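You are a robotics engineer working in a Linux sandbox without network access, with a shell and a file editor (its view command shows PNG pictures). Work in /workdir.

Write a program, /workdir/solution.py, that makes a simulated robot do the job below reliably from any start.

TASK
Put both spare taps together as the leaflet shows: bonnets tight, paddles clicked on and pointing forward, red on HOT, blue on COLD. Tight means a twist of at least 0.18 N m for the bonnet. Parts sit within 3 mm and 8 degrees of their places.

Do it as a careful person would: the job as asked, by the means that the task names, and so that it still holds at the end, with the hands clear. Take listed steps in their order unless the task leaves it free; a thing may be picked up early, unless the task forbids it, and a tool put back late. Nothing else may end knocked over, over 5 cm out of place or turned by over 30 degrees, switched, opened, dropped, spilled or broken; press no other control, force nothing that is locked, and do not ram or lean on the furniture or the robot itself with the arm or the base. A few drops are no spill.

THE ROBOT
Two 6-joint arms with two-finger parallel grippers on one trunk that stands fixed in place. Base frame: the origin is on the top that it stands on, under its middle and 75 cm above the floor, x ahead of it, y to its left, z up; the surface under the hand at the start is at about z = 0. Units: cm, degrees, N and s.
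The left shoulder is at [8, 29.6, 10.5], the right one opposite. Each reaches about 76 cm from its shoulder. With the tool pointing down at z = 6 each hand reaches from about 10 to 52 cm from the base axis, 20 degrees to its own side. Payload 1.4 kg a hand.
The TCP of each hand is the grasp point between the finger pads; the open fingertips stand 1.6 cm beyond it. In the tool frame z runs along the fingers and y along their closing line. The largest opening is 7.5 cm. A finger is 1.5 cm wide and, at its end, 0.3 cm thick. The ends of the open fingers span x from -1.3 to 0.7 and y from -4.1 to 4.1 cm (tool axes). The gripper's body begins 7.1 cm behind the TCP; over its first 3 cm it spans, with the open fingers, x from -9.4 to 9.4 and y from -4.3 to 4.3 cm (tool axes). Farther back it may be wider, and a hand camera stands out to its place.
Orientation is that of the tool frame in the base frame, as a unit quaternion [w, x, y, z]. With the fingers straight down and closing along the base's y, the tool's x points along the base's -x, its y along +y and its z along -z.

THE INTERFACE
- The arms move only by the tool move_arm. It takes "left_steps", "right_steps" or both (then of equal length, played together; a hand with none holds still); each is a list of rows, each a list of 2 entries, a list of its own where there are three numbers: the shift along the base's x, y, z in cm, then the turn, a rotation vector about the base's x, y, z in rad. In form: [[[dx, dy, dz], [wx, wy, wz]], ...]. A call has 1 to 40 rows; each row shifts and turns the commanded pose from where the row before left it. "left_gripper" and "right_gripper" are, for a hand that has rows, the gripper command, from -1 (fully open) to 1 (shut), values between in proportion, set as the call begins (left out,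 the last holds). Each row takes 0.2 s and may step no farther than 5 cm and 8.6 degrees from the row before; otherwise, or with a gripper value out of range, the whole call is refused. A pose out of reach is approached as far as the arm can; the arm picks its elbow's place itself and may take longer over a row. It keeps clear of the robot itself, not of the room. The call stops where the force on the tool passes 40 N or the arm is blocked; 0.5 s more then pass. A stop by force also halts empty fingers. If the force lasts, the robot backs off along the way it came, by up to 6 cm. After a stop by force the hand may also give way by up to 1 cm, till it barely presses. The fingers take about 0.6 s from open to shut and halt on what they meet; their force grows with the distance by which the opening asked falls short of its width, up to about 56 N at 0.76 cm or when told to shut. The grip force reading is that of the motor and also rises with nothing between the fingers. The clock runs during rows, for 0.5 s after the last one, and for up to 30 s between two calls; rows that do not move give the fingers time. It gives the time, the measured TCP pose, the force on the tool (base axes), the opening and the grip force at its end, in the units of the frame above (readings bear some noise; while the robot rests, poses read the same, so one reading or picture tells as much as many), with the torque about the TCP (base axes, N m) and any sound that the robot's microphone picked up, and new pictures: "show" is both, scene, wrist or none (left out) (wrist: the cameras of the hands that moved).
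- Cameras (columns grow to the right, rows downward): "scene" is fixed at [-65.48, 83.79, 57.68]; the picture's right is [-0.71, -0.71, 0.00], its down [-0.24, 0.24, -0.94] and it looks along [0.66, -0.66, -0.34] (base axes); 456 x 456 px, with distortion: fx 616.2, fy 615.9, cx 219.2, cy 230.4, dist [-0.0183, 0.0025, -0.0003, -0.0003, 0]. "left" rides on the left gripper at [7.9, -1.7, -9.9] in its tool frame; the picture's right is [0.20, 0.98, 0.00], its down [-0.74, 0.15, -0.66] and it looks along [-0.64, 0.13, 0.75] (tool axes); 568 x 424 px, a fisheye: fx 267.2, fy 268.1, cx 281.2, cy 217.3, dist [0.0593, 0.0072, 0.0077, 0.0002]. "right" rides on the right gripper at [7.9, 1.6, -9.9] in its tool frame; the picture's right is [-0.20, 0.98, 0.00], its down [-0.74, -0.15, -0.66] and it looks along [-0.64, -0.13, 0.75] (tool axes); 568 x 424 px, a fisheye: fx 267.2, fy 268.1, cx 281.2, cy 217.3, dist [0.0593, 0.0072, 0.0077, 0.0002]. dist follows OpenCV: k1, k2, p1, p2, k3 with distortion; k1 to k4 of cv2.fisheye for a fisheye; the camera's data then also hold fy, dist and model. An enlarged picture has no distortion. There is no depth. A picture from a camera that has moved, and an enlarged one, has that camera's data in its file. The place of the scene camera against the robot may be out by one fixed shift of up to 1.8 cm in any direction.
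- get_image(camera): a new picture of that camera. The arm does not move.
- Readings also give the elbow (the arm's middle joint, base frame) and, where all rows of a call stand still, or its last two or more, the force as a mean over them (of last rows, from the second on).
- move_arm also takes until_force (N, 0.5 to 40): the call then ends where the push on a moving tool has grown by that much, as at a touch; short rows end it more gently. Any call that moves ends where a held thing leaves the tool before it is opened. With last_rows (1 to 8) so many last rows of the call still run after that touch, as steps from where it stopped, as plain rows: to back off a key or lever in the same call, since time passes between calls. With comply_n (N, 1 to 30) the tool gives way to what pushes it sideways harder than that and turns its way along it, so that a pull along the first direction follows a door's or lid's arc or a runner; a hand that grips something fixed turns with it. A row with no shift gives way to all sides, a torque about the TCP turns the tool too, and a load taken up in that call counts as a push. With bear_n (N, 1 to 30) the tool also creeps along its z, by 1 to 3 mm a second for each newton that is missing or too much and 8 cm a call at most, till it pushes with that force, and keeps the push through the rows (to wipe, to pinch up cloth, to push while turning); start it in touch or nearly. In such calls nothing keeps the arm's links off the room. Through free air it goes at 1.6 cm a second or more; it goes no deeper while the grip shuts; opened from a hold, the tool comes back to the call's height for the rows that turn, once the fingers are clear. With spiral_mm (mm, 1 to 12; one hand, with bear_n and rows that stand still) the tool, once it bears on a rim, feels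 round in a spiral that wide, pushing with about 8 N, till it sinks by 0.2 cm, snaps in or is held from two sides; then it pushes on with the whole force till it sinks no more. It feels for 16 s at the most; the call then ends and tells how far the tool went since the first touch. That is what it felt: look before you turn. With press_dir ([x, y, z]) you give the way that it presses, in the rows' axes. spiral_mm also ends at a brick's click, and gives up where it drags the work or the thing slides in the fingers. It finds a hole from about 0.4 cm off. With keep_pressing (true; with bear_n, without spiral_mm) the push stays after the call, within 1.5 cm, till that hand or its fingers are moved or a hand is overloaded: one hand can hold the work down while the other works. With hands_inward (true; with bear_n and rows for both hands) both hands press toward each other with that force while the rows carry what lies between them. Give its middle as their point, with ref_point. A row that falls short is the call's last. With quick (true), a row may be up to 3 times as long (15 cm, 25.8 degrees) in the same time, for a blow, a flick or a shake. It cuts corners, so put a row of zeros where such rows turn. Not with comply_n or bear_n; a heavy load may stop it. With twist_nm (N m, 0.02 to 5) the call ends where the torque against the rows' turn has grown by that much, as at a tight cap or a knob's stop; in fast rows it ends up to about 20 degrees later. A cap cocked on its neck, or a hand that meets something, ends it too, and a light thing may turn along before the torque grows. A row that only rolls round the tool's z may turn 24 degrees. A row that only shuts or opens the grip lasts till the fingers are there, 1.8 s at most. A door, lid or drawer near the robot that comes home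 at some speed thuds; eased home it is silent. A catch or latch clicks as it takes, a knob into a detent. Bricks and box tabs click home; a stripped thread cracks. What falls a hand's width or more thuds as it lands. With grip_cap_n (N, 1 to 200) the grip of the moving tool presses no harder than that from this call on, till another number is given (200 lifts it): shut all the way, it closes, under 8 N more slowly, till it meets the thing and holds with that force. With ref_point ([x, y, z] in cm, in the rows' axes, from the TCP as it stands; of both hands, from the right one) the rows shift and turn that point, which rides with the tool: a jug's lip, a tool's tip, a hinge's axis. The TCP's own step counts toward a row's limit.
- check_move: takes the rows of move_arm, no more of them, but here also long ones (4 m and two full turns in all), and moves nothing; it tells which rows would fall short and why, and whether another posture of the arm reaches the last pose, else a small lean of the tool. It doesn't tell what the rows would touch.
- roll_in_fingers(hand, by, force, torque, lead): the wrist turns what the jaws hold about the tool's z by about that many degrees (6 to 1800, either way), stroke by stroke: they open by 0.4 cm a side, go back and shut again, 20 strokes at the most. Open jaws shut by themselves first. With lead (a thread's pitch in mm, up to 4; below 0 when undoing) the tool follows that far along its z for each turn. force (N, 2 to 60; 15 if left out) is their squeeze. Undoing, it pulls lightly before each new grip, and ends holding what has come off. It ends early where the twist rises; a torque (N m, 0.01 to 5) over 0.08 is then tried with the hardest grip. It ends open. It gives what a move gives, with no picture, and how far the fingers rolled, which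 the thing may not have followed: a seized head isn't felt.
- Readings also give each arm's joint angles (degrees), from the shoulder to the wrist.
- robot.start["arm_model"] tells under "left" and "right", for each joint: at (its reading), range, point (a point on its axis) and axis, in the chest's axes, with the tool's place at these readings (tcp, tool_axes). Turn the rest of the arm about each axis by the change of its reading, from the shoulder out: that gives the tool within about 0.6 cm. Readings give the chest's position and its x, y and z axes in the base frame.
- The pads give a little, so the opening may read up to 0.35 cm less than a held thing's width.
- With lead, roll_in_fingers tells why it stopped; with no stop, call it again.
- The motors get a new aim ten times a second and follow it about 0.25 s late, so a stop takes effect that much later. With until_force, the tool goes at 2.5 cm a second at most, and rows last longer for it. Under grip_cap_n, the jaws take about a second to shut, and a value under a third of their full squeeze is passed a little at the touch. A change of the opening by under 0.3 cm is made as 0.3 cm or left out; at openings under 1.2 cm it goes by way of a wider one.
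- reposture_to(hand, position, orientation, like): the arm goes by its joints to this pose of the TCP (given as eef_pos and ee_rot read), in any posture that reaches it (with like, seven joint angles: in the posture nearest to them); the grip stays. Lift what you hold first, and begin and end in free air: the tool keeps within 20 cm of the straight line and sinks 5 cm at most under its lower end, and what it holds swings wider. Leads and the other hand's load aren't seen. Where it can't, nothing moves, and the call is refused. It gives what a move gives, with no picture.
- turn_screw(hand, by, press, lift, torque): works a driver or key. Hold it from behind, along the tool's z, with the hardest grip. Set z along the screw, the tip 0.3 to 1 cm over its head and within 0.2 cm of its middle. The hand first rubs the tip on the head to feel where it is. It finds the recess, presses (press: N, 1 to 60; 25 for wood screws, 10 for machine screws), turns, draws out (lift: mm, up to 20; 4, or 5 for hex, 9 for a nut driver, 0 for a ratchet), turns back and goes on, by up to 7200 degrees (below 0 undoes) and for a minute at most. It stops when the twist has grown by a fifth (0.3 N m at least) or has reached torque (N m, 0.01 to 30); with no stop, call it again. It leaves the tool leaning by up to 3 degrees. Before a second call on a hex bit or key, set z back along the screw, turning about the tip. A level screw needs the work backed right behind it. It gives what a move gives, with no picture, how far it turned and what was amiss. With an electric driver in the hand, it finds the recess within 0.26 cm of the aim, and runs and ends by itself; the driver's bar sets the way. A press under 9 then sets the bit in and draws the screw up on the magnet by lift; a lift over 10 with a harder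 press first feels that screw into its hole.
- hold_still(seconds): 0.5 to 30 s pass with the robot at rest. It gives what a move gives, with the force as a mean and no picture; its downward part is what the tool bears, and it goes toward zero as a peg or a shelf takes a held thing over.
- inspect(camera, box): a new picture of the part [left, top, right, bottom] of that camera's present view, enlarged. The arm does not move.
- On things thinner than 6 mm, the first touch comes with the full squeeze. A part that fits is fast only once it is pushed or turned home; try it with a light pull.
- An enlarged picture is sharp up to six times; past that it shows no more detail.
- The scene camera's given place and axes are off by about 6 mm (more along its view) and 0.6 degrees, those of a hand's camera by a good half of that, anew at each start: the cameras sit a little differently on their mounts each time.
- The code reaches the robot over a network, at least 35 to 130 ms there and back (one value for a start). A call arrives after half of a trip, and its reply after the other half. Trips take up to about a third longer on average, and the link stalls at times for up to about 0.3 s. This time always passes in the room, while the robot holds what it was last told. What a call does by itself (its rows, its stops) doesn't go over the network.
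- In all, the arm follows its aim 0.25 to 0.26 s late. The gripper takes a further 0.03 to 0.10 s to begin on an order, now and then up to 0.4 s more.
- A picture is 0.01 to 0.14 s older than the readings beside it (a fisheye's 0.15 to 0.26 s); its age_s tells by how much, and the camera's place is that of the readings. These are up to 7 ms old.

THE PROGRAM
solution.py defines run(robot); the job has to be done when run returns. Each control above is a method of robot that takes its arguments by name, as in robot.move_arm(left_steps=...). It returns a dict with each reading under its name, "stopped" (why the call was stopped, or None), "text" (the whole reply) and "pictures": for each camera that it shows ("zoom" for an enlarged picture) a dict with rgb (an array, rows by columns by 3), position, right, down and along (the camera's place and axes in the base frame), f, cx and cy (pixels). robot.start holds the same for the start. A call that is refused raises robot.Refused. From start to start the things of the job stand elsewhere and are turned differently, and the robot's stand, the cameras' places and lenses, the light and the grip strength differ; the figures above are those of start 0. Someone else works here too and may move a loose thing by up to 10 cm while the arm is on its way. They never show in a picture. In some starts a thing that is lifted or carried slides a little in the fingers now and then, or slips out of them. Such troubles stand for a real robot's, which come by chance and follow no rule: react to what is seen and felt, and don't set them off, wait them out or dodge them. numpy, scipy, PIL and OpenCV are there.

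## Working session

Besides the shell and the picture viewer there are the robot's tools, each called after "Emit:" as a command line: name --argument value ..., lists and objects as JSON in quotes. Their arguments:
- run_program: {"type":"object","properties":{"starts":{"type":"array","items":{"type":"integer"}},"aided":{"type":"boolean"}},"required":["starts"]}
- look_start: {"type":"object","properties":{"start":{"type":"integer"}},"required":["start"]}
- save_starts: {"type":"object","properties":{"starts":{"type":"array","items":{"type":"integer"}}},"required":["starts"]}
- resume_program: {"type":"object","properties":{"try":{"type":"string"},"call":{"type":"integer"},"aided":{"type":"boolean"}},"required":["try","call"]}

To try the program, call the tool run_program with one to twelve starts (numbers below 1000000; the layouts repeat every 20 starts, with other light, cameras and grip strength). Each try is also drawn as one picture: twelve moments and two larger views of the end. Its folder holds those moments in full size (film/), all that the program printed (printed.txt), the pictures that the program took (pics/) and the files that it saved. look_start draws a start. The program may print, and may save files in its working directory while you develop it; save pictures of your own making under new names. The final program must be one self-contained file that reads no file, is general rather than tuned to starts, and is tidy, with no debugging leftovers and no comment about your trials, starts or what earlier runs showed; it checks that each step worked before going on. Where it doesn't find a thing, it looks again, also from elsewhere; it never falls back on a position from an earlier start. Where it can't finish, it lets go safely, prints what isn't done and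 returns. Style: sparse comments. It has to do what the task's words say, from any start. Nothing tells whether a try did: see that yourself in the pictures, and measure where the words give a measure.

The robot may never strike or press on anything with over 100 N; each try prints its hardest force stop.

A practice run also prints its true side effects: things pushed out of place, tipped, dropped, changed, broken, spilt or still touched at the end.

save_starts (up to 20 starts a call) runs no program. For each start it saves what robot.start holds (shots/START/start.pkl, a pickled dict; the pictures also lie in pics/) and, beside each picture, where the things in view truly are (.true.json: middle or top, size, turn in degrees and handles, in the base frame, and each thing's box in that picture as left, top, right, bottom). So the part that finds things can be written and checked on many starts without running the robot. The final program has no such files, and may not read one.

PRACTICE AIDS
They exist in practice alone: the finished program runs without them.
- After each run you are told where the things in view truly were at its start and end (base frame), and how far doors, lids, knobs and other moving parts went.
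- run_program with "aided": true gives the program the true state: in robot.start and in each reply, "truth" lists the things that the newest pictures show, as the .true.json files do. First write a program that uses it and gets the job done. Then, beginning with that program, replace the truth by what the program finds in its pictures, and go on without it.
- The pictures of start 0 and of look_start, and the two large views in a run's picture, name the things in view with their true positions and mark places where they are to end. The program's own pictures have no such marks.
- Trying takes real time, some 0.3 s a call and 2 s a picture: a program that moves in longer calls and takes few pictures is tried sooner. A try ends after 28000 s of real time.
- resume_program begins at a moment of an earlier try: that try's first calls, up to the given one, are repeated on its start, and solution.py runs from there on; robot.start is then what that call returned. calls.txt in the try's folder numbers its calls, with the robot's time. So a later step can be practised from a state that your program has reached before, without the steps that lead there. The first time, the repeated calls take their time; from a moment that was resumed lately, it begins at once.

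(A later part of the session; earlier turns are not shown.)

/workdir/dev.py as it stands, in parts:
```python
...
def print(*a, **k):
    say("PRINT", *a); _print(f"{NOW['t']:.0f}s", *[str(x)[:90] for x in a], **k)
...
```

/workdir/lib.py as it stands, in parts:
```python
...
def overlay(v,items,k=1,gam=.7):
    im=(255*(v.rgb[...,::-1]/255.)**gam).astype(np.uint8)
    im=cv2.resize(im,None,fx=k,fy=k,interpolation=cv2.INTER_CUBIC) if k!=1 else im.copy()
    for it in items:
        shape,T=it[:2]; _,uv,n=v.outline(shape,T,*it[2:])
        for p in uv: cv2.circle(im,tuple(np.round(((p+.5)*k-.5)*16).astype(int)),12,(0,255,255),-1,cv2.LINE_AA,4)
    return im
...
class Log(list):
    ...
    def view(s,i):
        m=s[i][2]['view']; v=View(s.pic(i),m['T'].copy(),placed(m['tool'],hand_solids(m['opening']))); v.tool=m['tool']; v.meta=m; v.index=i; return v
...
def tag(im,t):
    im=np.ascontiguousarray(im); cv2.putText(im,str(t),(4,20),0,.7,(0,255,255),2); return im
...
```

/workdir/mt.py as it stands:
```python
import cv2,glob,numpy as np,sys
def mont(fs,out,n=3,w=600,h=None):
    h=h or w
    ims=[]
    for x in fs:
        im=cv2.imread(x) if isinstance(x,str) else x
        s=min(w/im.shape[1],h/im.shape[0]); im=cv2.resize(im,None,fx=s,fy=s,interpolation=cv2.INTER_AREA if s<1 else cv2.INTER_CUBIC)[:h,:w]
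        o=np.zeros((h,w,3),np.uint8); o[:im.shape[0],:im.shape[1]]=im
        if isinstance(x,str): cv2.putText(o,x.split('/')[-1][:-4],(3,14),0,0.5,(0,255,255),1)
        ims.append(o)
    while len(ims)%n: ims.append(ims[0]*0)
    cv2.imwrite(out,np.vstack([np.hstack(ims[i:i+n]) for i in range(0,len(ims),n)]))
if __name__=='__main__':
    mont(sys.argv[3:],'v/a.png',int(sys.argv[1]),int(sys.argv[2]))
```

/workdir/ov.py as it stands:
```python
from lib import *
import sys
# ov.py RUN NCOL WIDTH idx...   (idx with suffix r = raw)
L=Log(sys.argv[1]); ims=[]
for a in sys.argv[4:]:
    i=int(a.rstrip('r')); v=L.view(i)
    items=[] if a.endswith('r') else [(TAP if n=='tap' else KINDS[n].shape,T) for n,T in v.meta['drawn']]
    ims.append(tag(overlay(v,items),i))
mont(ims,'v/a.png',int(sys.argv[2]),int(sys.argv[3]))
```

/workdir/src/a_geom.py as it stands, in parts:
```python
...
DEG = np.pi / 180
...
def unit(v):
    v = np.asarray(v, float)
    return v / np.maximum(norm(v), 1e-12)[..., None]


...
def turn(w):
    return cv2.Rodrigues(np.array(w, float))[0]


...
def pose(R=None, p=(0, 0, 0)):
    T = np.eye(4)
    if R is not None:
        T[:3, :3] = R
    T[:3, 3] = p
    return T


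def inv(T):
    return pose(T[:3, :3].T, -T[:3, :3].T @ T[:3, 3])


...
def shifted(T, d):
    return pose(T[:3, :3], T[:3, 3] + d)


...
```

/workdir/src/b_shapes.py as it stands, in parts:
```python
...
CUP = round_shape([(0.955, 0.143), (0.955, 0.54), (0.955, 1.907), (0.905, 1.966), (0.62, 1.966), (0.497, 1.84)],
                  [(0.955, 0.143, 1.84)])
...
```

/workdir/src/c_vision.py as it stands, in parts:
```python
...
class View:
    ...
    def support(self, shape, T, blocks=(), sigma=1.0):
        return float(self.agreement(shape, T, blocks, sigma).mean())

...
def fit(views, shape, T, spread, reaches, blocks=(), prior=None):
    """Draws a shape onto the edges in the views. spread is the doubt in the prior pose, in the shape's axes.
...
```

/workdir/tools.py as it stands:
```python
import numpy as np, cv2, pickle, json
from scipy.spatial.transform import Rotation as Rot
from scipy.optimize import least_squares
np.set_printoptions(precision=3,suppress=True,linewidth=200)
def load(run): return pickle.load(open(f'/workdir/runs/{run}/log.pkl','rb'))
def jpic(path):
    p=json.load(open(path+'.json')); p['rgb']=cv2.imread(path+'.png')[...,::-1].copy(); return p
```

```bash
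cd /workdir; cat exp/e3_.py; ls runs; cat runs/010_start24/printed.txt | cut -c1-200 | head -40
```

```text
def run(robot):
    x = X(robot); x.fingers(); a = x.arms[1]
    x.go(x.arms[0], x.at(x.arms[0], 0, 20, 14))
    for c in ((10, 21, 16.5), (45, 21, 16.5), (30, 24, 14, 40), (55, 25, 14, -45), (10, 22, 12, 40)):
        x.go(a, x.at(a, *c)); x.learn(a)
    x.pick(a, "seal cup", CUP, (25.9, -23.4), 2.75, 10, 4.0, yaw=-30 * DEG)
    tap = x.aim(a, CUP, "HOT", RIM, 45 * DEG); x.mem["tap"] = tap; x.save("cup")
    for k in range(5):
        x.do(a, "down", a.rows(a.line(shifted(a.pose, -0.28 * UP))), rest=3)
    a.zoom(apply(tap, (0, 0, 7.5)), 2.2)
    x.do(a, "open", [], opening=3.2, rest=5); a.held = None
    x.do(a, "up", a.rows(a.line(shifted(a.pose, 2 * UP)))); a.zoom(apply(tap, (0, 0, 7.0)), 2.2)
    x.save("cupin")
002_start1
003_start15
004_start0
005_start0
005_start1
006_start4
007_start4
008_start1
008_start4
009_start24
010_start24
011_start24
012_start24
013_start24
014_start24
015_start24
016_start20
016_start23
016_start32
016_start34
016_start38
016_start39
017_start103
017_start117
left fingers 0.9750675059749919 [ 0.243 -0.315  0.151 -0.002  0.    -0.    -0.052  0.014 -0.033  0.     0.     0.   ]
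right fingers 0.6977329448452201 [ 0.126  0.035 -0.457 -0.001  0.004  0.003 -0.052 -0.014 -0.033  0.    -0.     0.   ]
right holder 0.94 [-12.297   0.358   0.123] [ 0.087  3.777 -0.886] [29.032 -7.592 -0.017]
right holder 0.88 [-1.156 -5.102  1.064] [ 0.584  0.327 -0.007] [28.638 -7.558 -0.004]
right holder 0.92 [-1.63   2.149 -1.038] [0.378 0.139 0.034] [28.853 -7.629 -0.025]
right holder 0.89 [-1.652  0.113  1.168] [ 0.484 -0.098 -0.036] [28.605 -7.636 -0.013]
right holder 0.92 [ 0.104  0.179 -0.698] [-0.081  0.015 -0.228] [28.688 -7.619 -0.015]
right holder 0.92 [-0.171  0.862 -1.094] [-0.438  0.231 -0.157] [28.864 -7.628 -0.027]
seal cup 9 [ 26.008 -23.013   0.505] 0.86 in hand [ 0.027  0.408 11.902]
seal cup 3.0 [ 25.801 -23.005   0.569] 0.86 in hand [ 0.22  -0.144  5.668]
seal cup 0 [ 25.739 -22.994   0.599] 0.89 in hand [0.034 0.02  2.677]
grip right t 31.1 [ 25.749 -22.613   3.289] lean [-0.477  1.236] F [-0.2, 1.4, 1.7] M [0.01, -0.05, 0.04] open 1.5 6.5 None
   held [-0.265 -0.097  2.712] [2.487 0.024] 0.44
right holder 0.88 [ 0.12  -1.336  0.346] [0.179 0.002 0.079] [28.801 -7.618 -0.023]
   aim 3.0 off [-0.006  0.038 10.007] lean [ 1.736 -1.584] held [-0.262  0.129  2.725] tap [28.659 -2.524  0.111] 0.47 0.89
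   aim 0.4 off [-0.132  0.114  7.493] lean [ 0.439 -0.464] held [-0.228  0.155  2.679] tap [28.754 -2.657  0.162] 0.44 0.86
   aim 0.4 off [ 0.022 -0.046  7.59 ] lean [0.125 0.518] held [-0.174  0.171  2.62 ] tap [28.667 -2.613  0.13 ] 0.44 0.86
   aim 0.4 off [ 0.011 -0.026  7.487] lean [ 0.04  -0.044] held [-0.176  0.169  2.616] tap [28.665 -2.613  0.137] 0.44 0.86
checkpoint cup time 45.1 calls 44
down right t 46.8 [28.539 -2.689 10.018] lean [ 0.9   -3.191] F [1.0, 1.3, -0.3] M [-0.01, 0.0, 0.0] open 1.5 6.4 None
      part at [28.584 -2.591  7.393]
       right joints allow a turn about the tool's z of: [110.0, -130.0]
down right t 48.2 [28.592 -2.723  9.718] lean [ 0.896 -3.186] F [1.1, 0.9, 0.8] M [0.0, 0.0, 0.02] open 1.5 6.3 None
      part at [28.637 -2.624  7.093]
       right joints allow a turn about the tool's z of: [110.0, -130.0]
down right t 49.6 [28.586 -2.676  9.584] lean [ 0.849 -3.08 ] F [0.6, 1.2, 0.2] M [-0.01, 0.03, -0.01] open 1.5 6.4 None
      part at [28.63  -2.573  6.96 ]
       right joints allow a turn about the tool's z of: [110.0, -130.0]
down right t 51.0 [28.643 -2.692  9.314] lean [ 0.914 -2.93 ] F [0.1, 0.5, 0.0] M [-0.02, 0.04, -0.01] open 1.5 6.0 None
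      part at [28.69  -2.581  6.69 ]
       right joints allow a turn about the tool's z of: [110.0, -130.0]
down right t 52.4 [28.582 -2.696  8.898] lean [ 0.964 -3.032] F [1.8, 1.8, 0.0] M [0.01, 0.01, -0.03] open 1.5 6.0 None
      part at [28.631 -2.591  6.273]
       right joints allow a turn about the tool's z of: [110.0, -130.0]
open right t 54.3 [28.681 -2.646  8.993] lean [ 1.021 -2.885] F [-0.9, -0.8, 0.6] M [0.01, -0.01, -0.02] open 3.2 0.2 None
      part at [28.733 -2.534  6.369]
       right joints allow a turn about the tool's z of: [110.0, -130.0]
up right t 55.3 [28.68  -2.712 10.989] lean [ 0.898 -2.934] F [0.2, -0.2, 0.4] M [0.01, -0.01, -0.01] open 3.2 0.0 None
       right joints allow a turn about the tool's z of: [110.0, -130.0]
checkpoint cupin time 55.3 calls 53
```

```bash
cd /workdir; grep -v "  board\|  sight\|  map" runs/017_start117/trace.txt | cut -c1-170 | sed -n 1,125p
```

```text
[22 c22 29s] ==== insist g [8]
[52 c52 64s] ==== insist fit ['seal cup', ['HOT', 'COLD']]
[52 c52 64s]  choose right cost 0.3 G [20.88 -1.02  3.22] yaw 33 pitch -0  seal cup [20.88 -1.02  1.53] lean 0 yaw 0 sc 0.86
[56 c56 71s]   relocate 56 seal cup [20.94 -0.74  1.68] lean 0 yaw 0 sc 0.91 [0.01 0.08 0.22]
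[56 c56 71s]  choose right cost 0.4 G [20.94 -0.74  3.37] yaw 33 pitch -0  seal cup [20.94 -0.74  1.68] lean 0 yaw 0 sc 0.88
[58 c58 74s]   relocate 58 seal cup [20.91 -0.73  1.58] lean 0 yaw 0 sc 0.91 [-0.26  0.08 -0.93]
[59 c59 76s]   lower left 0.03 z 3.30 F [-0.5, 0.4, 0.8]
[60 c60 79s]   close 1.50 6.80 F [0.1, 1.1, 2.0]
[61 c61 79s]   held 61 True 0.44 open 1.50 mid [-0.23  0.01  1.73] moved [-3.16  0.13  0.09] [-0.04 -0.54 -0.12]
[62 c62 80s]  insert right cost 0.0 G [ 28.08 -13.23   9.24] yaw 37 pitch -1 COLD
[65 c65 83s]   held 65 True 0.46 open 1.50 mid [-0.23  0.02  1.74] moved [-0.05  0.05  0.08] [-0.02  0.03 -0.05]
[65 c65 83s]   tap 65 COLD moved [0.08 0.31 0.7 ] part [ 1.66  0.19 91.71] lean [-0.09  0.07]
[71 c71 89s]   held 71 True 0.44 open 1.50 mid [-0.24  0.03  1.74] moved [-0.04  0.09 -0.02] [-0.07 -0.29 -0.08]
[71 c71 89s]   tap 71 COLD moved [-0.41  1.1   0.69] part [-0.09 -0.84 74.56] lean [-0.44 -0.1 ]
[75 c75 92s]   held 75 True 0.44 open 1.50 mid [-0.23  0.03  1.73] moved [ 0.07 -0.02 -0.1 ] [0.07 0.09 0.01]
[75 c75 92s]   tap 75 COLD moved [-0.16 -0.07  0.63] part [ 0.24 -0.14 74.98] lean [0.03 0.16]
[76 c76 94s]   stop/heard: stopped in row 2 (right hand): the force on the tool changed by as muc None
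[76 c76 94s]   lower left 0.42 z 9.52 F [-1.5, -0.8, -1.6]
[79 c79 97s]   on_tap 79 None
[79 c79 97s] ==== insist fit ['seal cup', ['HOT']]
[79 c79 97s]  choose right cost 0.9 G [16.58  3.28  3.19] yaw 72 pitch -0  seal cup [16.58  3.28  1.49] lean 0 yaw 0 sc 0.85
[83 c83 100s]   relocate 83 seal cup [16.61  3.51  1.78] lean 0 yaw 0 sc 0.85 [-0.14 -0.13  0.52]
[83 c83 100s]  choose right cost 1.0 G [16.61  3.51  3.47] yaw 72 pitch -0  seal cup [16.61  3.51  1.78] lean 0 yaw 0 sc 0.79
[85 c85 103s]   relocate 85 seal cup [16.75  3.51  1.68] lean 0 yaw 0 sc 0.87 [ 1.41 -0.04 -0.95]
[86 c86 104s]   lower left 0.00 z 3.38 F [0.8, -0.3, 0.7]
[87 c87 108s]   close 1.48 7.80 F [0.0, 0.4, 2.0]
[88 c88 108s]   held 88 False 1.00 open 1.48 mid [-0.02  0.    1.7 ] moved [0. 0. 0.] [0. 0. 0.]
[88 c88 108s] PRINT the seal cup does not sit in the fingers as it should; trying again
[88 c88 108s]  recover
[90 c90 111s]  put_down right cost 1.7 G [18.41 -0.14  3.25] yaw 90 pitch -0 
[94 c94 113s]   held 94 False 1.00 open 1.48 mid [-0.02  0.    1.7 ] moved [0. 0. 0.] [0. 0. 0.]
[95 c95 118s]   stop/heard: stopped in row 3 (right hand): the force on the tool changed by as muc None
[95 c95 118s]   lower left 0.21 z 3.31 F [0.6, -0.6, 1.0]
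[97 c97 121s]  choose right cost 1.4 G [18.41 -0.13  3.25] yaw 67 pitch -0  seal cup [18.41 -0.13  1.55] lean 0 yaw 90 sc 1.00
[101 c101 123s]   relocate 101 seal cup [18.47 -0.1   1.72] lean 0 yaw 0 sc 0.91 [-0.07 -0.04  0.24]
[101 c101 123s]  choose right cost 1.2 G [18.47 -0.1   3.41] yaw 67 pitch -0  seal cup [18.47 -0.1   1.72] lean 0 yaw 0 sc 0.87
[103 c103 125s]   relocate 103 seal cup [18.41 -0.06  1.66] lean 0 yaw 0 sc 0.92 [-0.62  0.43 -0.56]
[104 c104 127s]   lower left -0.06 z 3.29 F [0.2, -0.2, 0.3]
[105 c105 130s]   close 1.65 3.40 F [-0.6, -0.6, 2.1]
[106 c106 130s]   held 106 True 0.49 open 1.65 mid [-0.1   0.02  1.64] moved [-0.9   0.24  0.13] [-0.36 -0.59 -0.08]
[107 c107 132s]  insert right cost 1.2 G [28.18 -3.17  9.15] yaw 66 pitch -1 HOT
[110 c110 134s]   held 110 True 0.45 open 1.65 mid [-0.11  0.03  1.67] moved [-0.15  0.03  0.22] [-0.31 -0.14 -0.01]
[110 c110 134s]   tap 110 HOT moved [0.66 0.15 0.1 ] part [-0.    0.91 91.16] lean [ 0.31 -0.7 ]
[113 c113 137s]   held 113 True 0.47 open 1.65 mid [-0.12  0.03  1.67] moved [-0.06 -0.01 -0.01] [ 0.04 -0.13  0.01]
[113 c113 137s]   tap 113 HOT moved [-0.99  1.56 -0.06] part [ 1.11 -1.28 75.41] lean [-0.26 -0.02]
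[118 c118 141s]   held 118 True 0.49 open 1.65 mid [-0.12  0.02  1.67] moved [-0.03 -0.02  0.04] [-0.17  0.11  0.01]
[118 c118 141s]   tap 118 HOT moved [-0.37 -0.58  0.22] part [ 0.7   1.32 74.65] lean [0.18 0.04]
[121 c121 144s]   held 121 True 0.47 open 1.65 mid [-0.11  0.02  1.67] moved [ 0.08 -0.03  0.05] [-0.25  0.24  0.01]
[121 c121 144s]   tap 121 HOT moved [0.27 0.23 0.18] part [-0.67 -0.28 75.41] lean [0.32 0.02]
[122 c122 146s]   lower left 0.14 z 9.14 F [0.2, 1.6, 1.4]
[125 c125 148s]   on_tap 125 (array([-0.  ,  0.03,  4.82]), np.float64(0.82), 'yaw', np.float64(-0.0))
[125 c125 148s] ==== insist fit ['valve stem', ['HOT', 'COLD']]
[133 c133 148s]  choose right cost 0.1 G [ 21.01 -17.62   4.8 ] yaw 40 pitch -0  valve stem [ 21.01 -17.62   2.71] lean 0 yaw -0 sc 0.83
[138 c138 153s]   relocate 138 valve stem [ 21.04 -17.57   2.93] lean 0 yaw -0 sc 0.79 [-0.51 -0.23  1.73]
[139 c139 153s]  choose right cost 0.1 G [ 21.04 -17.56   5.02] yaw 40 pitch -0  valve stem [ 21.04 -17.57   2.93] lean 0 yaw -0 sc 0.87
[141 c141 156s]   relocate 141 valve stem [ 20.9  -17.48   2.89] lean 0 yaw -0 sc 0.76 [-1.49  0.85 -0.38]
[142 c142 157s]   lower left 0.01 z 4.99 F [-0.1, 0.5, 0.6]
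[143 c143 160s]   close 0.49 16.80 F [0.0, 0.6, -0.3]
[144 c144 160s]   held 144 True 0.79 open 0.49 mid [-0.03 -0.02  2.08] moved [ 0.21 -0.17 -0.16] [ 0.09 -0.7   0.03]
[145 c145 162s]  insert right cost 0.0 G [ 28.23 -13.08   9.84] yaw 37 pitch -1 COLD
[149 c149 164s]   held 149 True 0.68 open 0.49 mid [-0.03 -0.02  2.09] moved [0.   0.01 0.12] [-0.03 -0.32 -0.  ]
[149 c149 164s]   tap 149 COLD moved [ 0.74 -0.2   0.43] part [-1.03  1.62 91.17] lean [-0.61 -0.3 ]
[155 c155 170s]   held 155 True 0.68 open 0.49 mid [-0.16 -0.02  2.06] moved [-1.32 -0.01 -0.3 ] [ 0.16  0.29 -0.  ]
[155 c155 170s]   tap 155 COLD moved [-1.24  0.35  0.46] part [ 2.21 -0.28 74.36] lean [0.23 0.26]
[160 c160 174s]   held 160 True 0.68 open 0.49 mid [-0.15 -0.02  2.04] moved [ 0.13  0.   -0.24] [-0.11 -0.17  0.01]
[160 c160 174s]   tap 160 COLD moved [0.19 0.68 0.25] part [-0.18  0.07 74.21] lean [ 0.04 -0.33]
[161 c161 176s]   stop/heard: stopped in row 2 (right hand): the force on the tool changed by as muc None
[162 c162 177s]   stop/heard: stopped in row 1 (right hand): the force on the tool changed by as muc None
[162 c162 177s]   lower left 1.16 z 10.79 F [-1.2, -0.8, 1.2]
[162 c162 177s] PRINT the valve stem did not go onto the COLD tap; trying again
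[162 c162 177s]  recover
[164 c164 180s]  insert right cost 0.3 G [ 28.14 -13.15   9.8 ] yaw 37 pitch -1 COLD
[167 c167 182s]   held 167 True 0.53 open 0.49 mid [-0.14 -0.02  2.01] moved [ 0.11  0.01 -0.21] [-0.05 -0.09 -0.  ]
[167 c167 182s]   tap 167 COLD moved [0.16 0.36 0.22] part [-1.13 -0.37 91.48] lean [0.18 0.  ]
[170 c170 185s]   held 170 True 0.71 open 0.49 mid [-0.13 -0.01  2.04] moved [0.05 0.02 0.25] [-0.07 -1.8  -0.  ]
[170 c170 185s]   tap 170 COLD moved [ 0.05 -0.25  0.59] part [ 0.9   0.66 73.01] lean [-1.49 -1.23]
[174 c174 188s]   held 174 True 0.74 open 0.49 mid [-0.13 -0.02  2.06] moved [ 0.05 -0.05  0.2 ] [-0.05 -0.82  0.02]
[174 c174 188s]   tap 174 COLD moved [-0.27  0.05  0.47] part [ 0.33  0.15 73.73] lean [-0.59 -0.53]
[175 c175 190s]   stop/heard: stopped in row 2 (right hand): the force on the tool changed by as muc None
[176 c176 192s]   stop/heard: stopped in row 1 (right hand): the force on the tool changed by as muc None
[176 c176 192s]   lower left 1.18 z 10.85 F [-1.4, -0.7, 2.1]
[176 c176 192s] PRINT the valve stem did not go onto the COLD tap; trying again
[176 c176 192s]  recover
[178 c178 194s]  insert right cost 0.4 G [ 28.23 -13.07   9.83] yaw 38 pitch -4 COLD
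[181 c181 196s]   held 181 True 0.69 open 0.49 mid [-0.12 -0.02  2.06] moved [ 0.07 -0.02 -0.  ] [-0.04 -0.2   0.  ]
[181 c181 196s]   tap 181 COLD moved [0.21 0.32 0.51] part [-0.85 -1.17 90.88] lean [0.07 0.06]
[184 c184 199s]   held 184 True 0.79 open 0.49 mid [-0.12 -0.02  2.04] moved [ 0.04  0.03 -0.15] [-0.11 -0.07 -0.02]
[184 c184 199s]   tap 184 COLD moved [-0.83  0.28  0.53] part [ 0.68 -0.61 73.67] lean [-0.04  0.04]
[189 c189 203s]   held 189 True 0.78 open 0.49 mid [-0.11 -0.02  2.03] moved [ 0.05  0.02 -0.1 ] [-0.04  0.03 -0.01]
[189 c189 203s]   tap 189 COLD moved [-0.16  0.41  0.77] part [-0.11 -0.4  74.04] lean [-0.28 -0.2 ]
[190 c190 206s]   stop/heard: stopped in row 2 (right hand): the force on the tool changed by as muc None
[190 c190 206s]   lower left 0.11 z 9.79 F [-0.6, 0.4, 1.3]
[193 c193 209s]   on_tap 193 (array([ 0.05, -0.08,  5.76]), np.float64(0.61), 'yaw', np.float64(0.0))
[193 c193 209s] ==== insist fit ['valve stem', ['HOT']]
[200 c200 209s]  choose left cost 3.2 G [17.58 21.37  4.32] yaw -7 pitch -0  valve stem [17.58 21.37  2.23] lean 0 yaw 0 sc 0.72
[207 c207 217s]   relocate 207 valve stem [17.46 21.21  2.25] lean 0 yaw -0 sc 0.69 [-1.26 -1.6   0.17]
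[214 c214 217s]  choose left cost 3.2 G [17.46 21.21  4.34] yaw -8 pitch -0  valve stem [17.46 21.21  2.25] lean 0 yaw -0 sc 0.72
[216 c216 222s]   relocate 216 None None
[216 c216 222s] PRINT the valve stem is not where it was; trying again
[216 c216 222s]  recover
[217 c217 223s]  search valve stem
[227 c227 227s]  choose left cost 3.9 G [17.82 21.38  4.26] yaw -6 pitch 15  valve stem [17.99 21.36  2.18] lean 0 yaw 0 sc 0.63
[232 c232 236s]   relocate 232 valve stem [17.75 21.24  2.19] lean 0 yaw -0 sc 0.55 [-2.44 -1.27  0.09]
[239 c239 236s]  choose left cost 3.4 G [17.58 21.26  4.27] yaw -7 pitch 15  valve stem [17.75 21.24  2.19] lean 0 yaw -0 sc 0.63
[241 c241 241s]   relocate 241 None None
[241 c241 241s] PRINT the valve stem is not where it was; trying again
[241 c241 241s]  recover
[242 c242 242s]  search valve stem
[248 c248 248s]  choose left cost 3.5 G [17.73 21.34  4.33] yaw -6 pitch -0  valve stem [17.73 21.34  2.25] lean 0 yaw 0 sc 0.79
[253 c253 257s]   relocate 253 valve stem [17.65 21.29  2.25] lean 0 yaw -0 sc 0.77 [-0.19 -0.02  0.56]
[257 c257 257s]  choose left cost 3.5 G [17.65 21.3   4.33] yaw 8 pitch -0  valve stem [17.65 21.29  2.25] lean 0 yaw -0 sc 0.81
[261 c261 263s]   relocate 261 valve stem [17.64 21.23  2.28] lean 0 yaw -0 sc 0.69 [-0.08 -0.66  0.32]
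[262 c262 265s]   lower left -0.02 z 4.34 F [0.1, 1.2, 0.5]
[263 c263 268s]   close 0.49 17.50 F [-0.6, -0.8, 0.3]
[264 c264 268s]   held 264 True 0.60 open 0.49 mid [ 0.01 -0.    2.06] moved [ 0.86 -0.04 -0.07] [0.15 0.43 0.  ]
[265 c265 270s]  insert left cost 2.4 G [28.2  -3.08  9.82] yaw -101 pitch 0 HOT
[269 c269 276s]   held 269 True 0.72 open 0.49 mid [-0.03  0.01  1.98] moved [-0.39  0.16 -0.76] [-0.21 -2.32 -0.03]
[269 c269 276s]   tap 269 HOT moved [-0.35 -0.04  1.29] part [ 2.78 -1.6  85.59] lean [0.4  2.38]
[275 c275 281s]   held 275 True 0.62 open 0.49 mid [-0.03  0.01  1.97] moved [ 0.01 -0.01 -0.09] [0.09 0.43 0.01]
[275 c275 281s]   tap 275 HOT moved [ 0.41 -0.06  1.94] part [-1.35  0.63 73.18] lean [-0.08 -0.59]
[280 c280 285s]   held 280 True 0.65 open 0.49 mid [-0.03  0.01  1.97] moved [-0.02  0.01  0.02] [-0.05 -0.08 -0.  ]
[280 c280 285s]   tap 280 HOT moved [0.54 0.13 1.67] part [-0.72 -0.42 74.49] lean [-0.19  0.15]
[285 c285 289s]   held 285 True 0.71 open 0.49 mid [-0.03  0.01  1.97] moved [ 0.03  0.01 -0.04] [0.06 0.08 0.  ]
[285 c285 289s]   tap 285 HOT moved [0.74 0.71 1.61] part [-0.8  -0.02 73.09] lean [ 0.21 -0.55]
[290 c290 293s]   held 290 True 0.72 open 0.49 mid [-0.03  0.01  1.97] moved [-0.01 -0.01 -0.  ] [0.05 0.06 0.  ]
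```

```bash
cd /workdir; rm -f v/a.png; python3 ov.py 017_start117 5 310 75 79r 121 125 149r 155r 167r 181r 193 216
```

```text
(no output)
```

View /workdir/v/a.png

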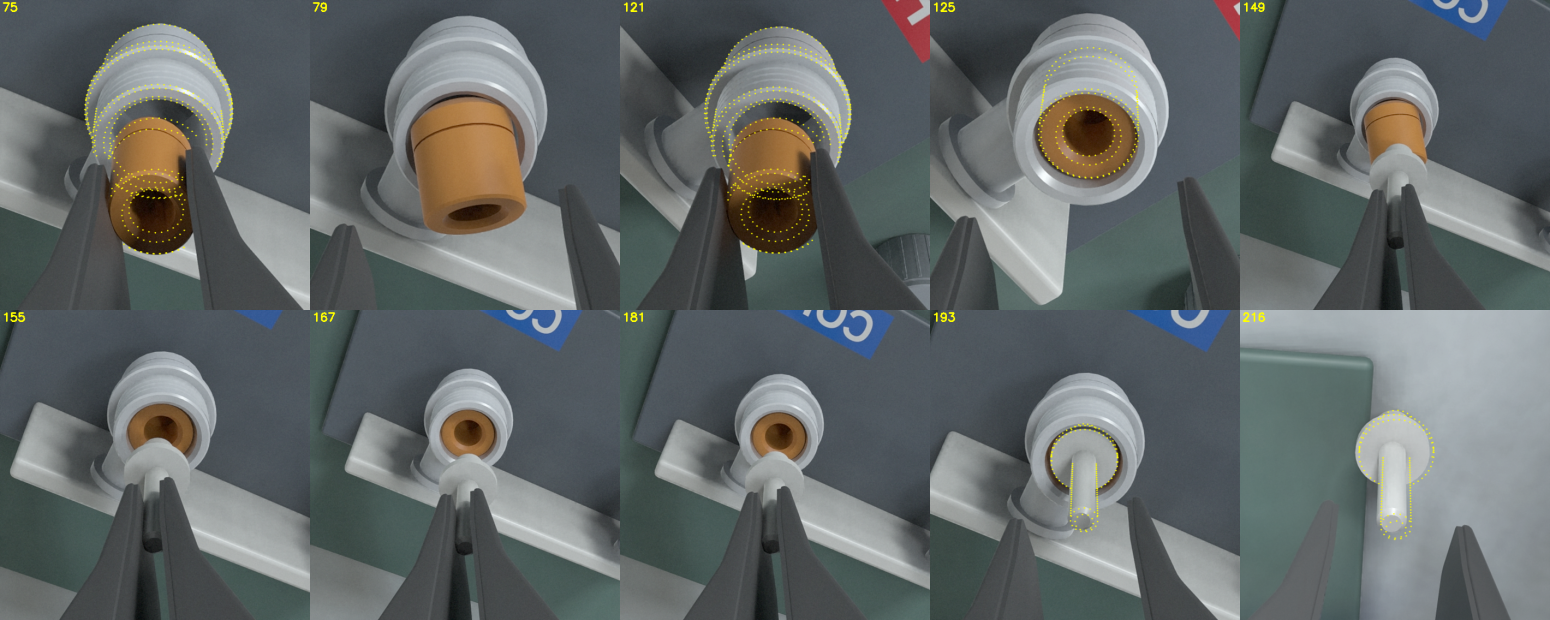

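```bash
cd /workdir; cat > t20.py <<'EOF'
from lib import *
from scipy.optimize import minimize
np.set_printoptions(precision=3,suppress=True,linewidth=200)
class Sq(Shape):
    def __init__(s,sc): s.s=np.array(sc); s.solids=CUP.solids
    def edges(s,eye):
        e=CUP.edges(eye/s.s); return np.c_[e[:,:3]*s.s,unit(e[:,3:6]*s.s),e[:,6]]
ims=[]
for run,pairs in (('017_start103',((55,58),(73,76),(101,105),(331,334))),('017_start117',((58,61),(85,88),(103,106)))):
    L=Log(run)
    for i0,i in pairs:
        v=L.view(i); T0=L.view(i0).meta['drawn'][0][1]; tool=v.tool
        H=inv(tool)@T0; H=pose(turn([0,np.pi,0]),(H[0,3],0,H[2,3])); best=None
        for sy in np.arange(.74,1.01,.03):
          for sx in (1,1.03,1.06,1.09):
            sh=Sq((sx,sy,1))
            for dx in (-.1,0,.1):
                T=fit([v],sh,shifted(tool@H,dx*tool[:3,0]),[.15,.03,.06,.01,.015,1e-3],(8,6,4,3,3))[0]
                s=v.support(sh,T,(),1.5)
                if best is None or s>best[0]: best=(s,sx,sy,T,sh)
        s,sx,sy,T,sh=best
        print(run,i,'open',v.meta['opening'],'sup %.2f sx %.2f sy %.2f'%(s,sx,sy),'moved',((inv(tool)@T)[:3,3]-H[:3,3])*10,'lean',(inv(tool)@T)[:2,2]/DEG)
        ims.append(tag(overlay(v,[(sh,T)],gam=.5),i))
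mont(ims,'v/a.png',4,390)
EOF
rm -f v/a.png; timeout 500 python3 t20.py
```

```text
017_start103 58 open 1.47 sup 0.75 sx 1.03 sy 0.83 moved [-1.213 -0.494  1.44 ] lean [-0.075  0.102]
017_start103 76 open 1.65 sup 0.80 sx 1.00 sy 0.89 moved [-0.401 -0.107  0.345] lean [-0.026 -0.264]
017_start103 105 open 1.68 sup 0.72 sx 1.00 sy 0.92 moved [-0.121 -0.566 -0.361] lean [0.667 1.531]
017_start103 334 open 1.65 sup 0.78 sx 1.00 sy 0.89 moved [-0.801 -0.157  0.379] lean [ 0.568 -0.204]
017_start117 61 open 1.5 sup 0.79 sx 1.03 sy 0.83 moved [-1.935 -0.452  0.952] lean [-0.681  0.062]
017_start117 88 open 1.48 sup 0.68 sx 1.03 sy 0.83 moved [-1.626 -0.298  1.135] lean [-0.555 -0.504]
017_start117 106 open 1.65 sup 0.73 sx 1.00 sy 0.89 moved [-0.324 -0.22  -0.44 ] lean [0.391 0.286]
```

View /workdir/v/a.png

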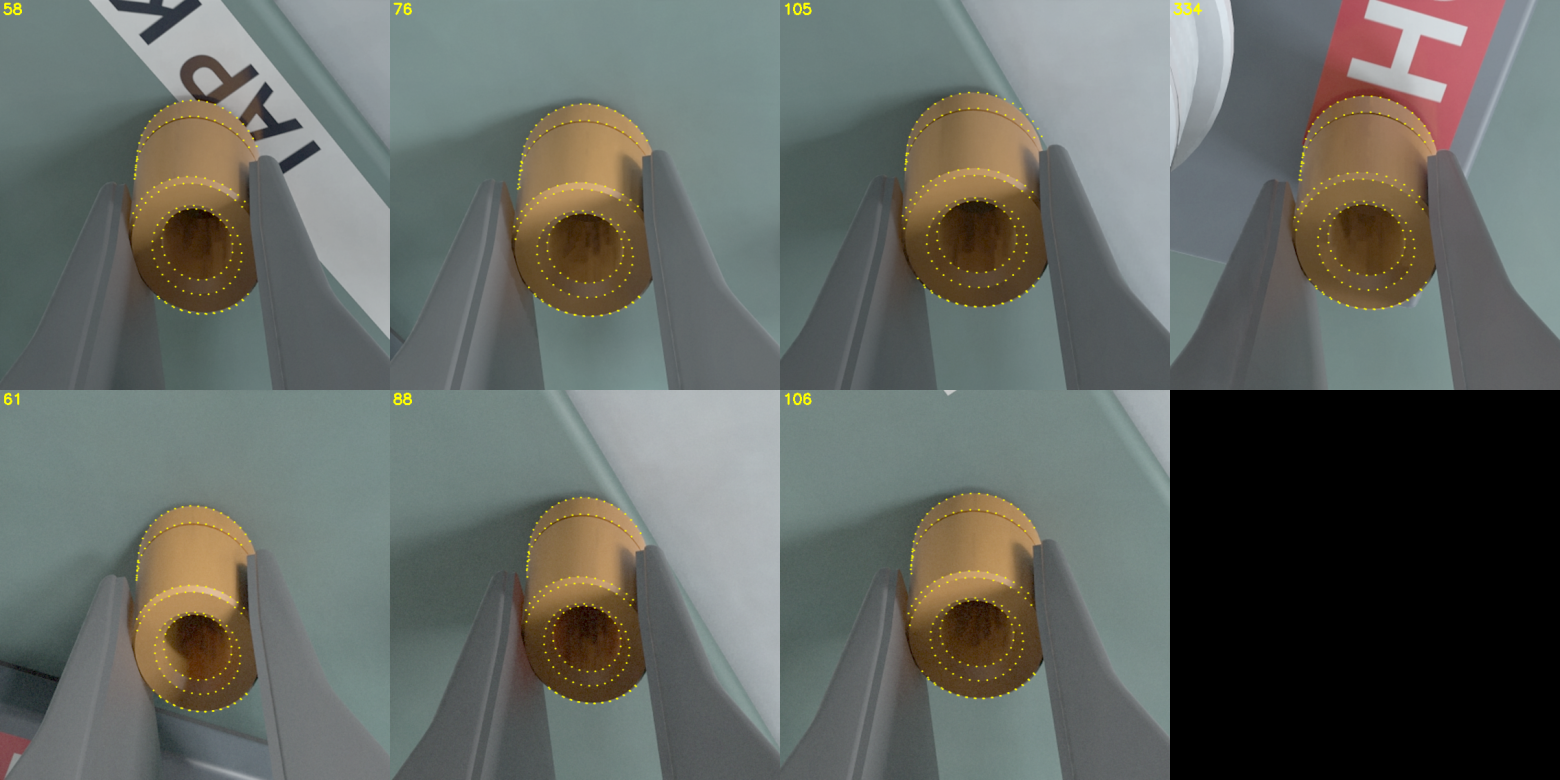

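```bash
cd /workdir; grep -v "  board\|  sight\|  map" runs/017_start117/trace.txt | cut -c1-160 | sed -n 126,235p | grep -v "held\|relocate" ; rm -f v/a.png; python3 ov.py 017_start103 5 310 388 392 441 445r 469 473 489 505 512r 518r
```

```text
[290 c290 293s]   tap 290 HOT moved [-0.04  0.34  1.69] part [ 1.11 -1.08 75.28] lean [0.1  0.12]
[295 c295 299s]   stop/heard: stopped in row 2 (left hand): the force on the tool changed by as much None
[296 c296 300s]   stop/heard: stopped in row 1 (left hand): the force on the tool changed by as much None
[296 c296 300s]   lower left 1.21 z 10.91 F [-0.4, 1.4, 0.4]
[296 c296 300s] PRINT the valve stem did not go onto the HOT tap; trying again
[296 c296 300s]  recover
[298 c298 303s]  insert left cost 3.1 G [28.18 -3.09  9.73] yaw -146 pitch -1 HOT
[301 c301 306s]   tap 301 HOT moved [ 0.72 -0.43  1.05] part [-1.67  1.69 88.64] lean [ 0.38 -0.66]
[307 c307 311s]   tap 307 HOT moved [0.59 0.31 0.73] part [-0.26 -0.64 74.24] lean [0.48 0.21]
[311 c311 314s]   tap 311 HOT moved [-0.27 -1.11  1.37] part [ 0.37  1.1  72.87] lean [-0.13  0.04]
[314 c314 317s]   tap 314 HOT moved [-0.27  0.91  0.42] part [ 0.63 -1.24 75.35] lean [-0.37  0.13]
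[319 c319 321s]   tap 319 HOT moved [ 0.11 -0.26  1.06] part [-0.61 -1.08 73.65] lean [-0.11  0.13]
[324 c324 327s]   stop/heard: stopped in row 2 (left hand): the force on the tool changed by as much None
[324 c324 327s]   lower left 0.29 z 9.96 F [-0.1, 1.4, -1.5]
[327 c327 330s]   on_tap 327 (array([-0.02,  0.  ,  5.36]), np.float64(0.8), 'yaw', np.float64(-0.0))
[327 c327 330s] ==== insist fit ['spring', ['HOT', 'COLD']]
[328 c328 330s]  choose right cost 1.8 G [ 23.62 -22.35   2.6 ] yaw 23 pitch -0  spring [ 23.62 -22.35   1.17] lean 0 yaw 0 sc 0.67
[335 c335 341s]  choose right cost 1.8 G [ 23.53 -22.25   2.6 ] yaw 24 pitch -0  spring [ 23.53 -22.25   1.17] lean 0 yaw -0 sc 0.65
[338 c338 346s]   lower left 0.03 z 2.62 F [0.3, -0.3, 0.0]
[339 c339 349s]   close 1.16 16.90 F [-0.2, -0.6, 0.3]
[341 c341 350s]  insert right cost 1.7 G [ 27.98 -13.29   9.34] yaw 37 pitch -0 COLD
[345 c345 353s]   tap 345 COLD moved [-0.38  0.96  0.59] part [ -1.01   0.61 118.39] lean [-0.41 -0.51]
[351 c351 358s]   tap 351 COLD moved [ 0.38 -0.61  0.32] part [  0.32   0.37 102.8 ] lean [-0.06  0.17]
[352 c352 361s]   lower left 0.20 z 9.51 F [0.4, -0.5, 0.0]
[355 c355 364s]   on_tap 355 (array([0.  , 0.  , 6.91]), np.float64(0.36), 'yaw', np.float64(0.0))
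[355 c355 364s] ==== insist fit ['spring', ['HOT']]
[355 c355 364s]  choose left cost 4.0 G [32.21 17.69  2.63] yaw -25 pitch 15  spring [32.37 17.62  1.21] lean 0 yaw 0 sc 0.63
[362 c362 371s]  choose left cost 4.0 G [31.99 17.57  2.58] yaw -26 pitch 15  spring [32.15 17.5   1.15] lean 0 yaw 0 sc 0.74
[365 c365 381s]   lower left -0.14 z 2.41 F [0.3, -0.1, 0.1]
[367 c367 385s]   close 1.18 10.10 F [0.1, -0.6, -0.1]
[369 c369 386s]  insert left cost 3.2 G [27.95 -2.75  9.18] yaw -56 pitch 16 HOT
[372 c372 390s]   tap 372 HOT moved [ 0.71 -0.22  0.58] part [ -0.33  -0.7  119.26] lean [-3.45  4.88]
[377 c377 395s]   tap 377 HOT moved [0.59 0.89 0.97] part [ -0.55  -0.83 102.59] lean [-0.27  0.43]
[382 c382 399s]   tap 382 HOT moved [-0.3  -0.2   0.32] part [  0.14   0.25 103.04] lean [ 0.22 -0.28]
[383 c383 401s]   stop/heard: stopped in row 2 (left hand): the force on the tool changed by as much None
[384 c384 403s]   lower left -0.07 z 9.07 F [1.7, -1.7, 1.0]
[387 c387 406s]   on_tap 387 (array([0.01, 0.  , 7.03]), np.float64(0.53), 'yaw', np.float64(0.0))
[387 c387 406s] ==== insist fit ['bonnet', ['HOT', 'COLD']]
[387 c387 406s]  choose right cost 1.0 G [ 30.02 -21.96   2.92] yaw -57 pitch -0  bonnet [ 30.02 -21.96   1.73] lean 0 yaw 0 sc 0.88
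[393 c393 416s]  choose right cost 0.7 G [ 30.07 -21.88   3.03] yaw -56 pitch -0  bonnet [ 30.07 -21.87   1.85] lean 0 yaw -0 sc 0.89
[396 c396 420s]   lower left 0.04 z 2.92 F [1.0, 0.0, 0.9]
[397 c397 423s]   close 3.29 25.30 F [0.4, 0.9, -0.7]
[399 c399 425s]  insert right cost 0.0 G [ 28.2  -13.11   9.18] yaw 38 pitch -0 COLD
[400 c400 427s]  recover
[403 c403 432s]  choose right cost 2.3 G [29.85  6.83  3.05] yaw -3 pitch -0  bonnet [29.85  6.83  1.87] lean 0 yaw 0 sc 0.85
[403 c403 432s] PRINT the right arm finds no clear way; trying again
[403 c403 432s]  recover
[403 c403 432s]  choose right cost 2.8 G [29.85  6.83  3.05] yaw -33 pitch -0  bonnet [29.85  6.83  1.87] lean 0 yaw 0 sc 0.85
[407 c407 438s]  choose right cost 2.7 G [29.94  7.    3.  ] yaw -33 pitch -0  bonnet [29.94  7.    1.82] lean 0 yaw -0 sc 0.94
[410 c410 442s]   lower left 0.17 z 3.02 F [0.9, 0.3, 0.2]
[412 c412 445s]   close 3.25 24.50 F [-0.9, -1.5, -0.3]
[414 c414 447s]  insert right cost 0.4 G [ 28.13 -13.17   9.1 ] yaw 38 pitch -0 COLD
[417 c417 451s]   tap 417 COLD moved [0.69 0.33 0.39] part [ -1.26  -1.93 121.08] lean [-0.12  0.43]
[422 c422 456s]   tap 422 COLD moved [-0.48  0.14  0.57] part [ 0.68 -0.02 84.68] lean [0.03 0.1 ]
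[426 c426 460s]   tap 426 COLD moved [-0.35  0.43  0.8 ] part [ 0.14 -0.23 83.78] lean [ 0.03 -0.04]
[427 c427 463s]   stop/heard: stopped in row 2 (right hand): the force on the tool changed by as muc None
[427 c427 463s]   lower left 0.21 z 9.17 F [0.0, 0.5, -0.3]
[430 c430 465s]   on_tap 430 (array([-0.02,  0.01,  6.94]), np.float64(0.8), 'yaw', np.float64(0.0))
[430 c430 465s] ==== insist screw ['COLD']
[433 c433 471s]   bonnet 433 COLD moved [-0.99 -0.26  0.25] height 6.97
[434 c434 473s]   lower left 0.18 z 9.77 F [-0.1, -0.1, 1.0]
[437 c437 475s]   bonnet 437 COLD moved [0.08 0.33 0.22] height 6.85
[439 c439 479s]   close 3.29 22.90 F [0.1, -0.1, 0.6]
[445 c445 497s]   bonnet 445 COLD moved [ 0.68 -1.31  0.09] height 6.69
[448 c448 502s]   close 3.31 23.80 F [-1.5, -0.5, 0.5]
[453 c453 520s]   bonnet 453 COLD moved [-0.92  1.05  0.11] height 6.58
[455 c455 524s]   close 3.33 23.80 F [-0.2, -0.8, -0.4]
[461 c461 542s]   bonnet 461 COLD moved [ 0.26 -0.27  0.02] height 6.41
[463 c463 546s]   close 3.27 23.70 F [1.5, 0.6, 2.0]
[469 c469 565s]   bonnet 469 COLD moved [ 0.92 -0.82 -0.08] height 6.27
[470 c470 568s]   close 3.31 23.80 F [-1.6, -1.5, 0.0]
[475 c475 586s]   bonnet 475 COLD moved [-1.13  0.87 -0.05] height 6.19
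[478 c478 591s]   close 3.33 23.60 F [0.2, -0.5, 0.1]
[479 c479 595s]   stop/heard: stopped in row 18 (right hand): the torque grew by the amount asked; t None
[482 c482 599s]   bonnet 482 COLD moved [-0.23  1.65  0.05] height 6.09
[485 c485 604s]   close 3.23 45.60 F [0.0, -0.2, 0.6]
[486 c486 607s]   stop/heard: stopped in row 8 (right hand): the torque grew by the amount asked; th None
[487 c487 608s]   stop/heard: stopped in row 4 (right hand): the torque grew by the amount asked; th None
[489 c489 611s] ==== insist fit ['bonnet', ['HOT']]
[489 c489 611s] PRINT no way found to get the part onto a tap; trying again
[489 c489 611s]  recover
[489 c489 611s] PRINT no way found to get the part onto a tap; trying again
[489 c489 611s]  recover
```

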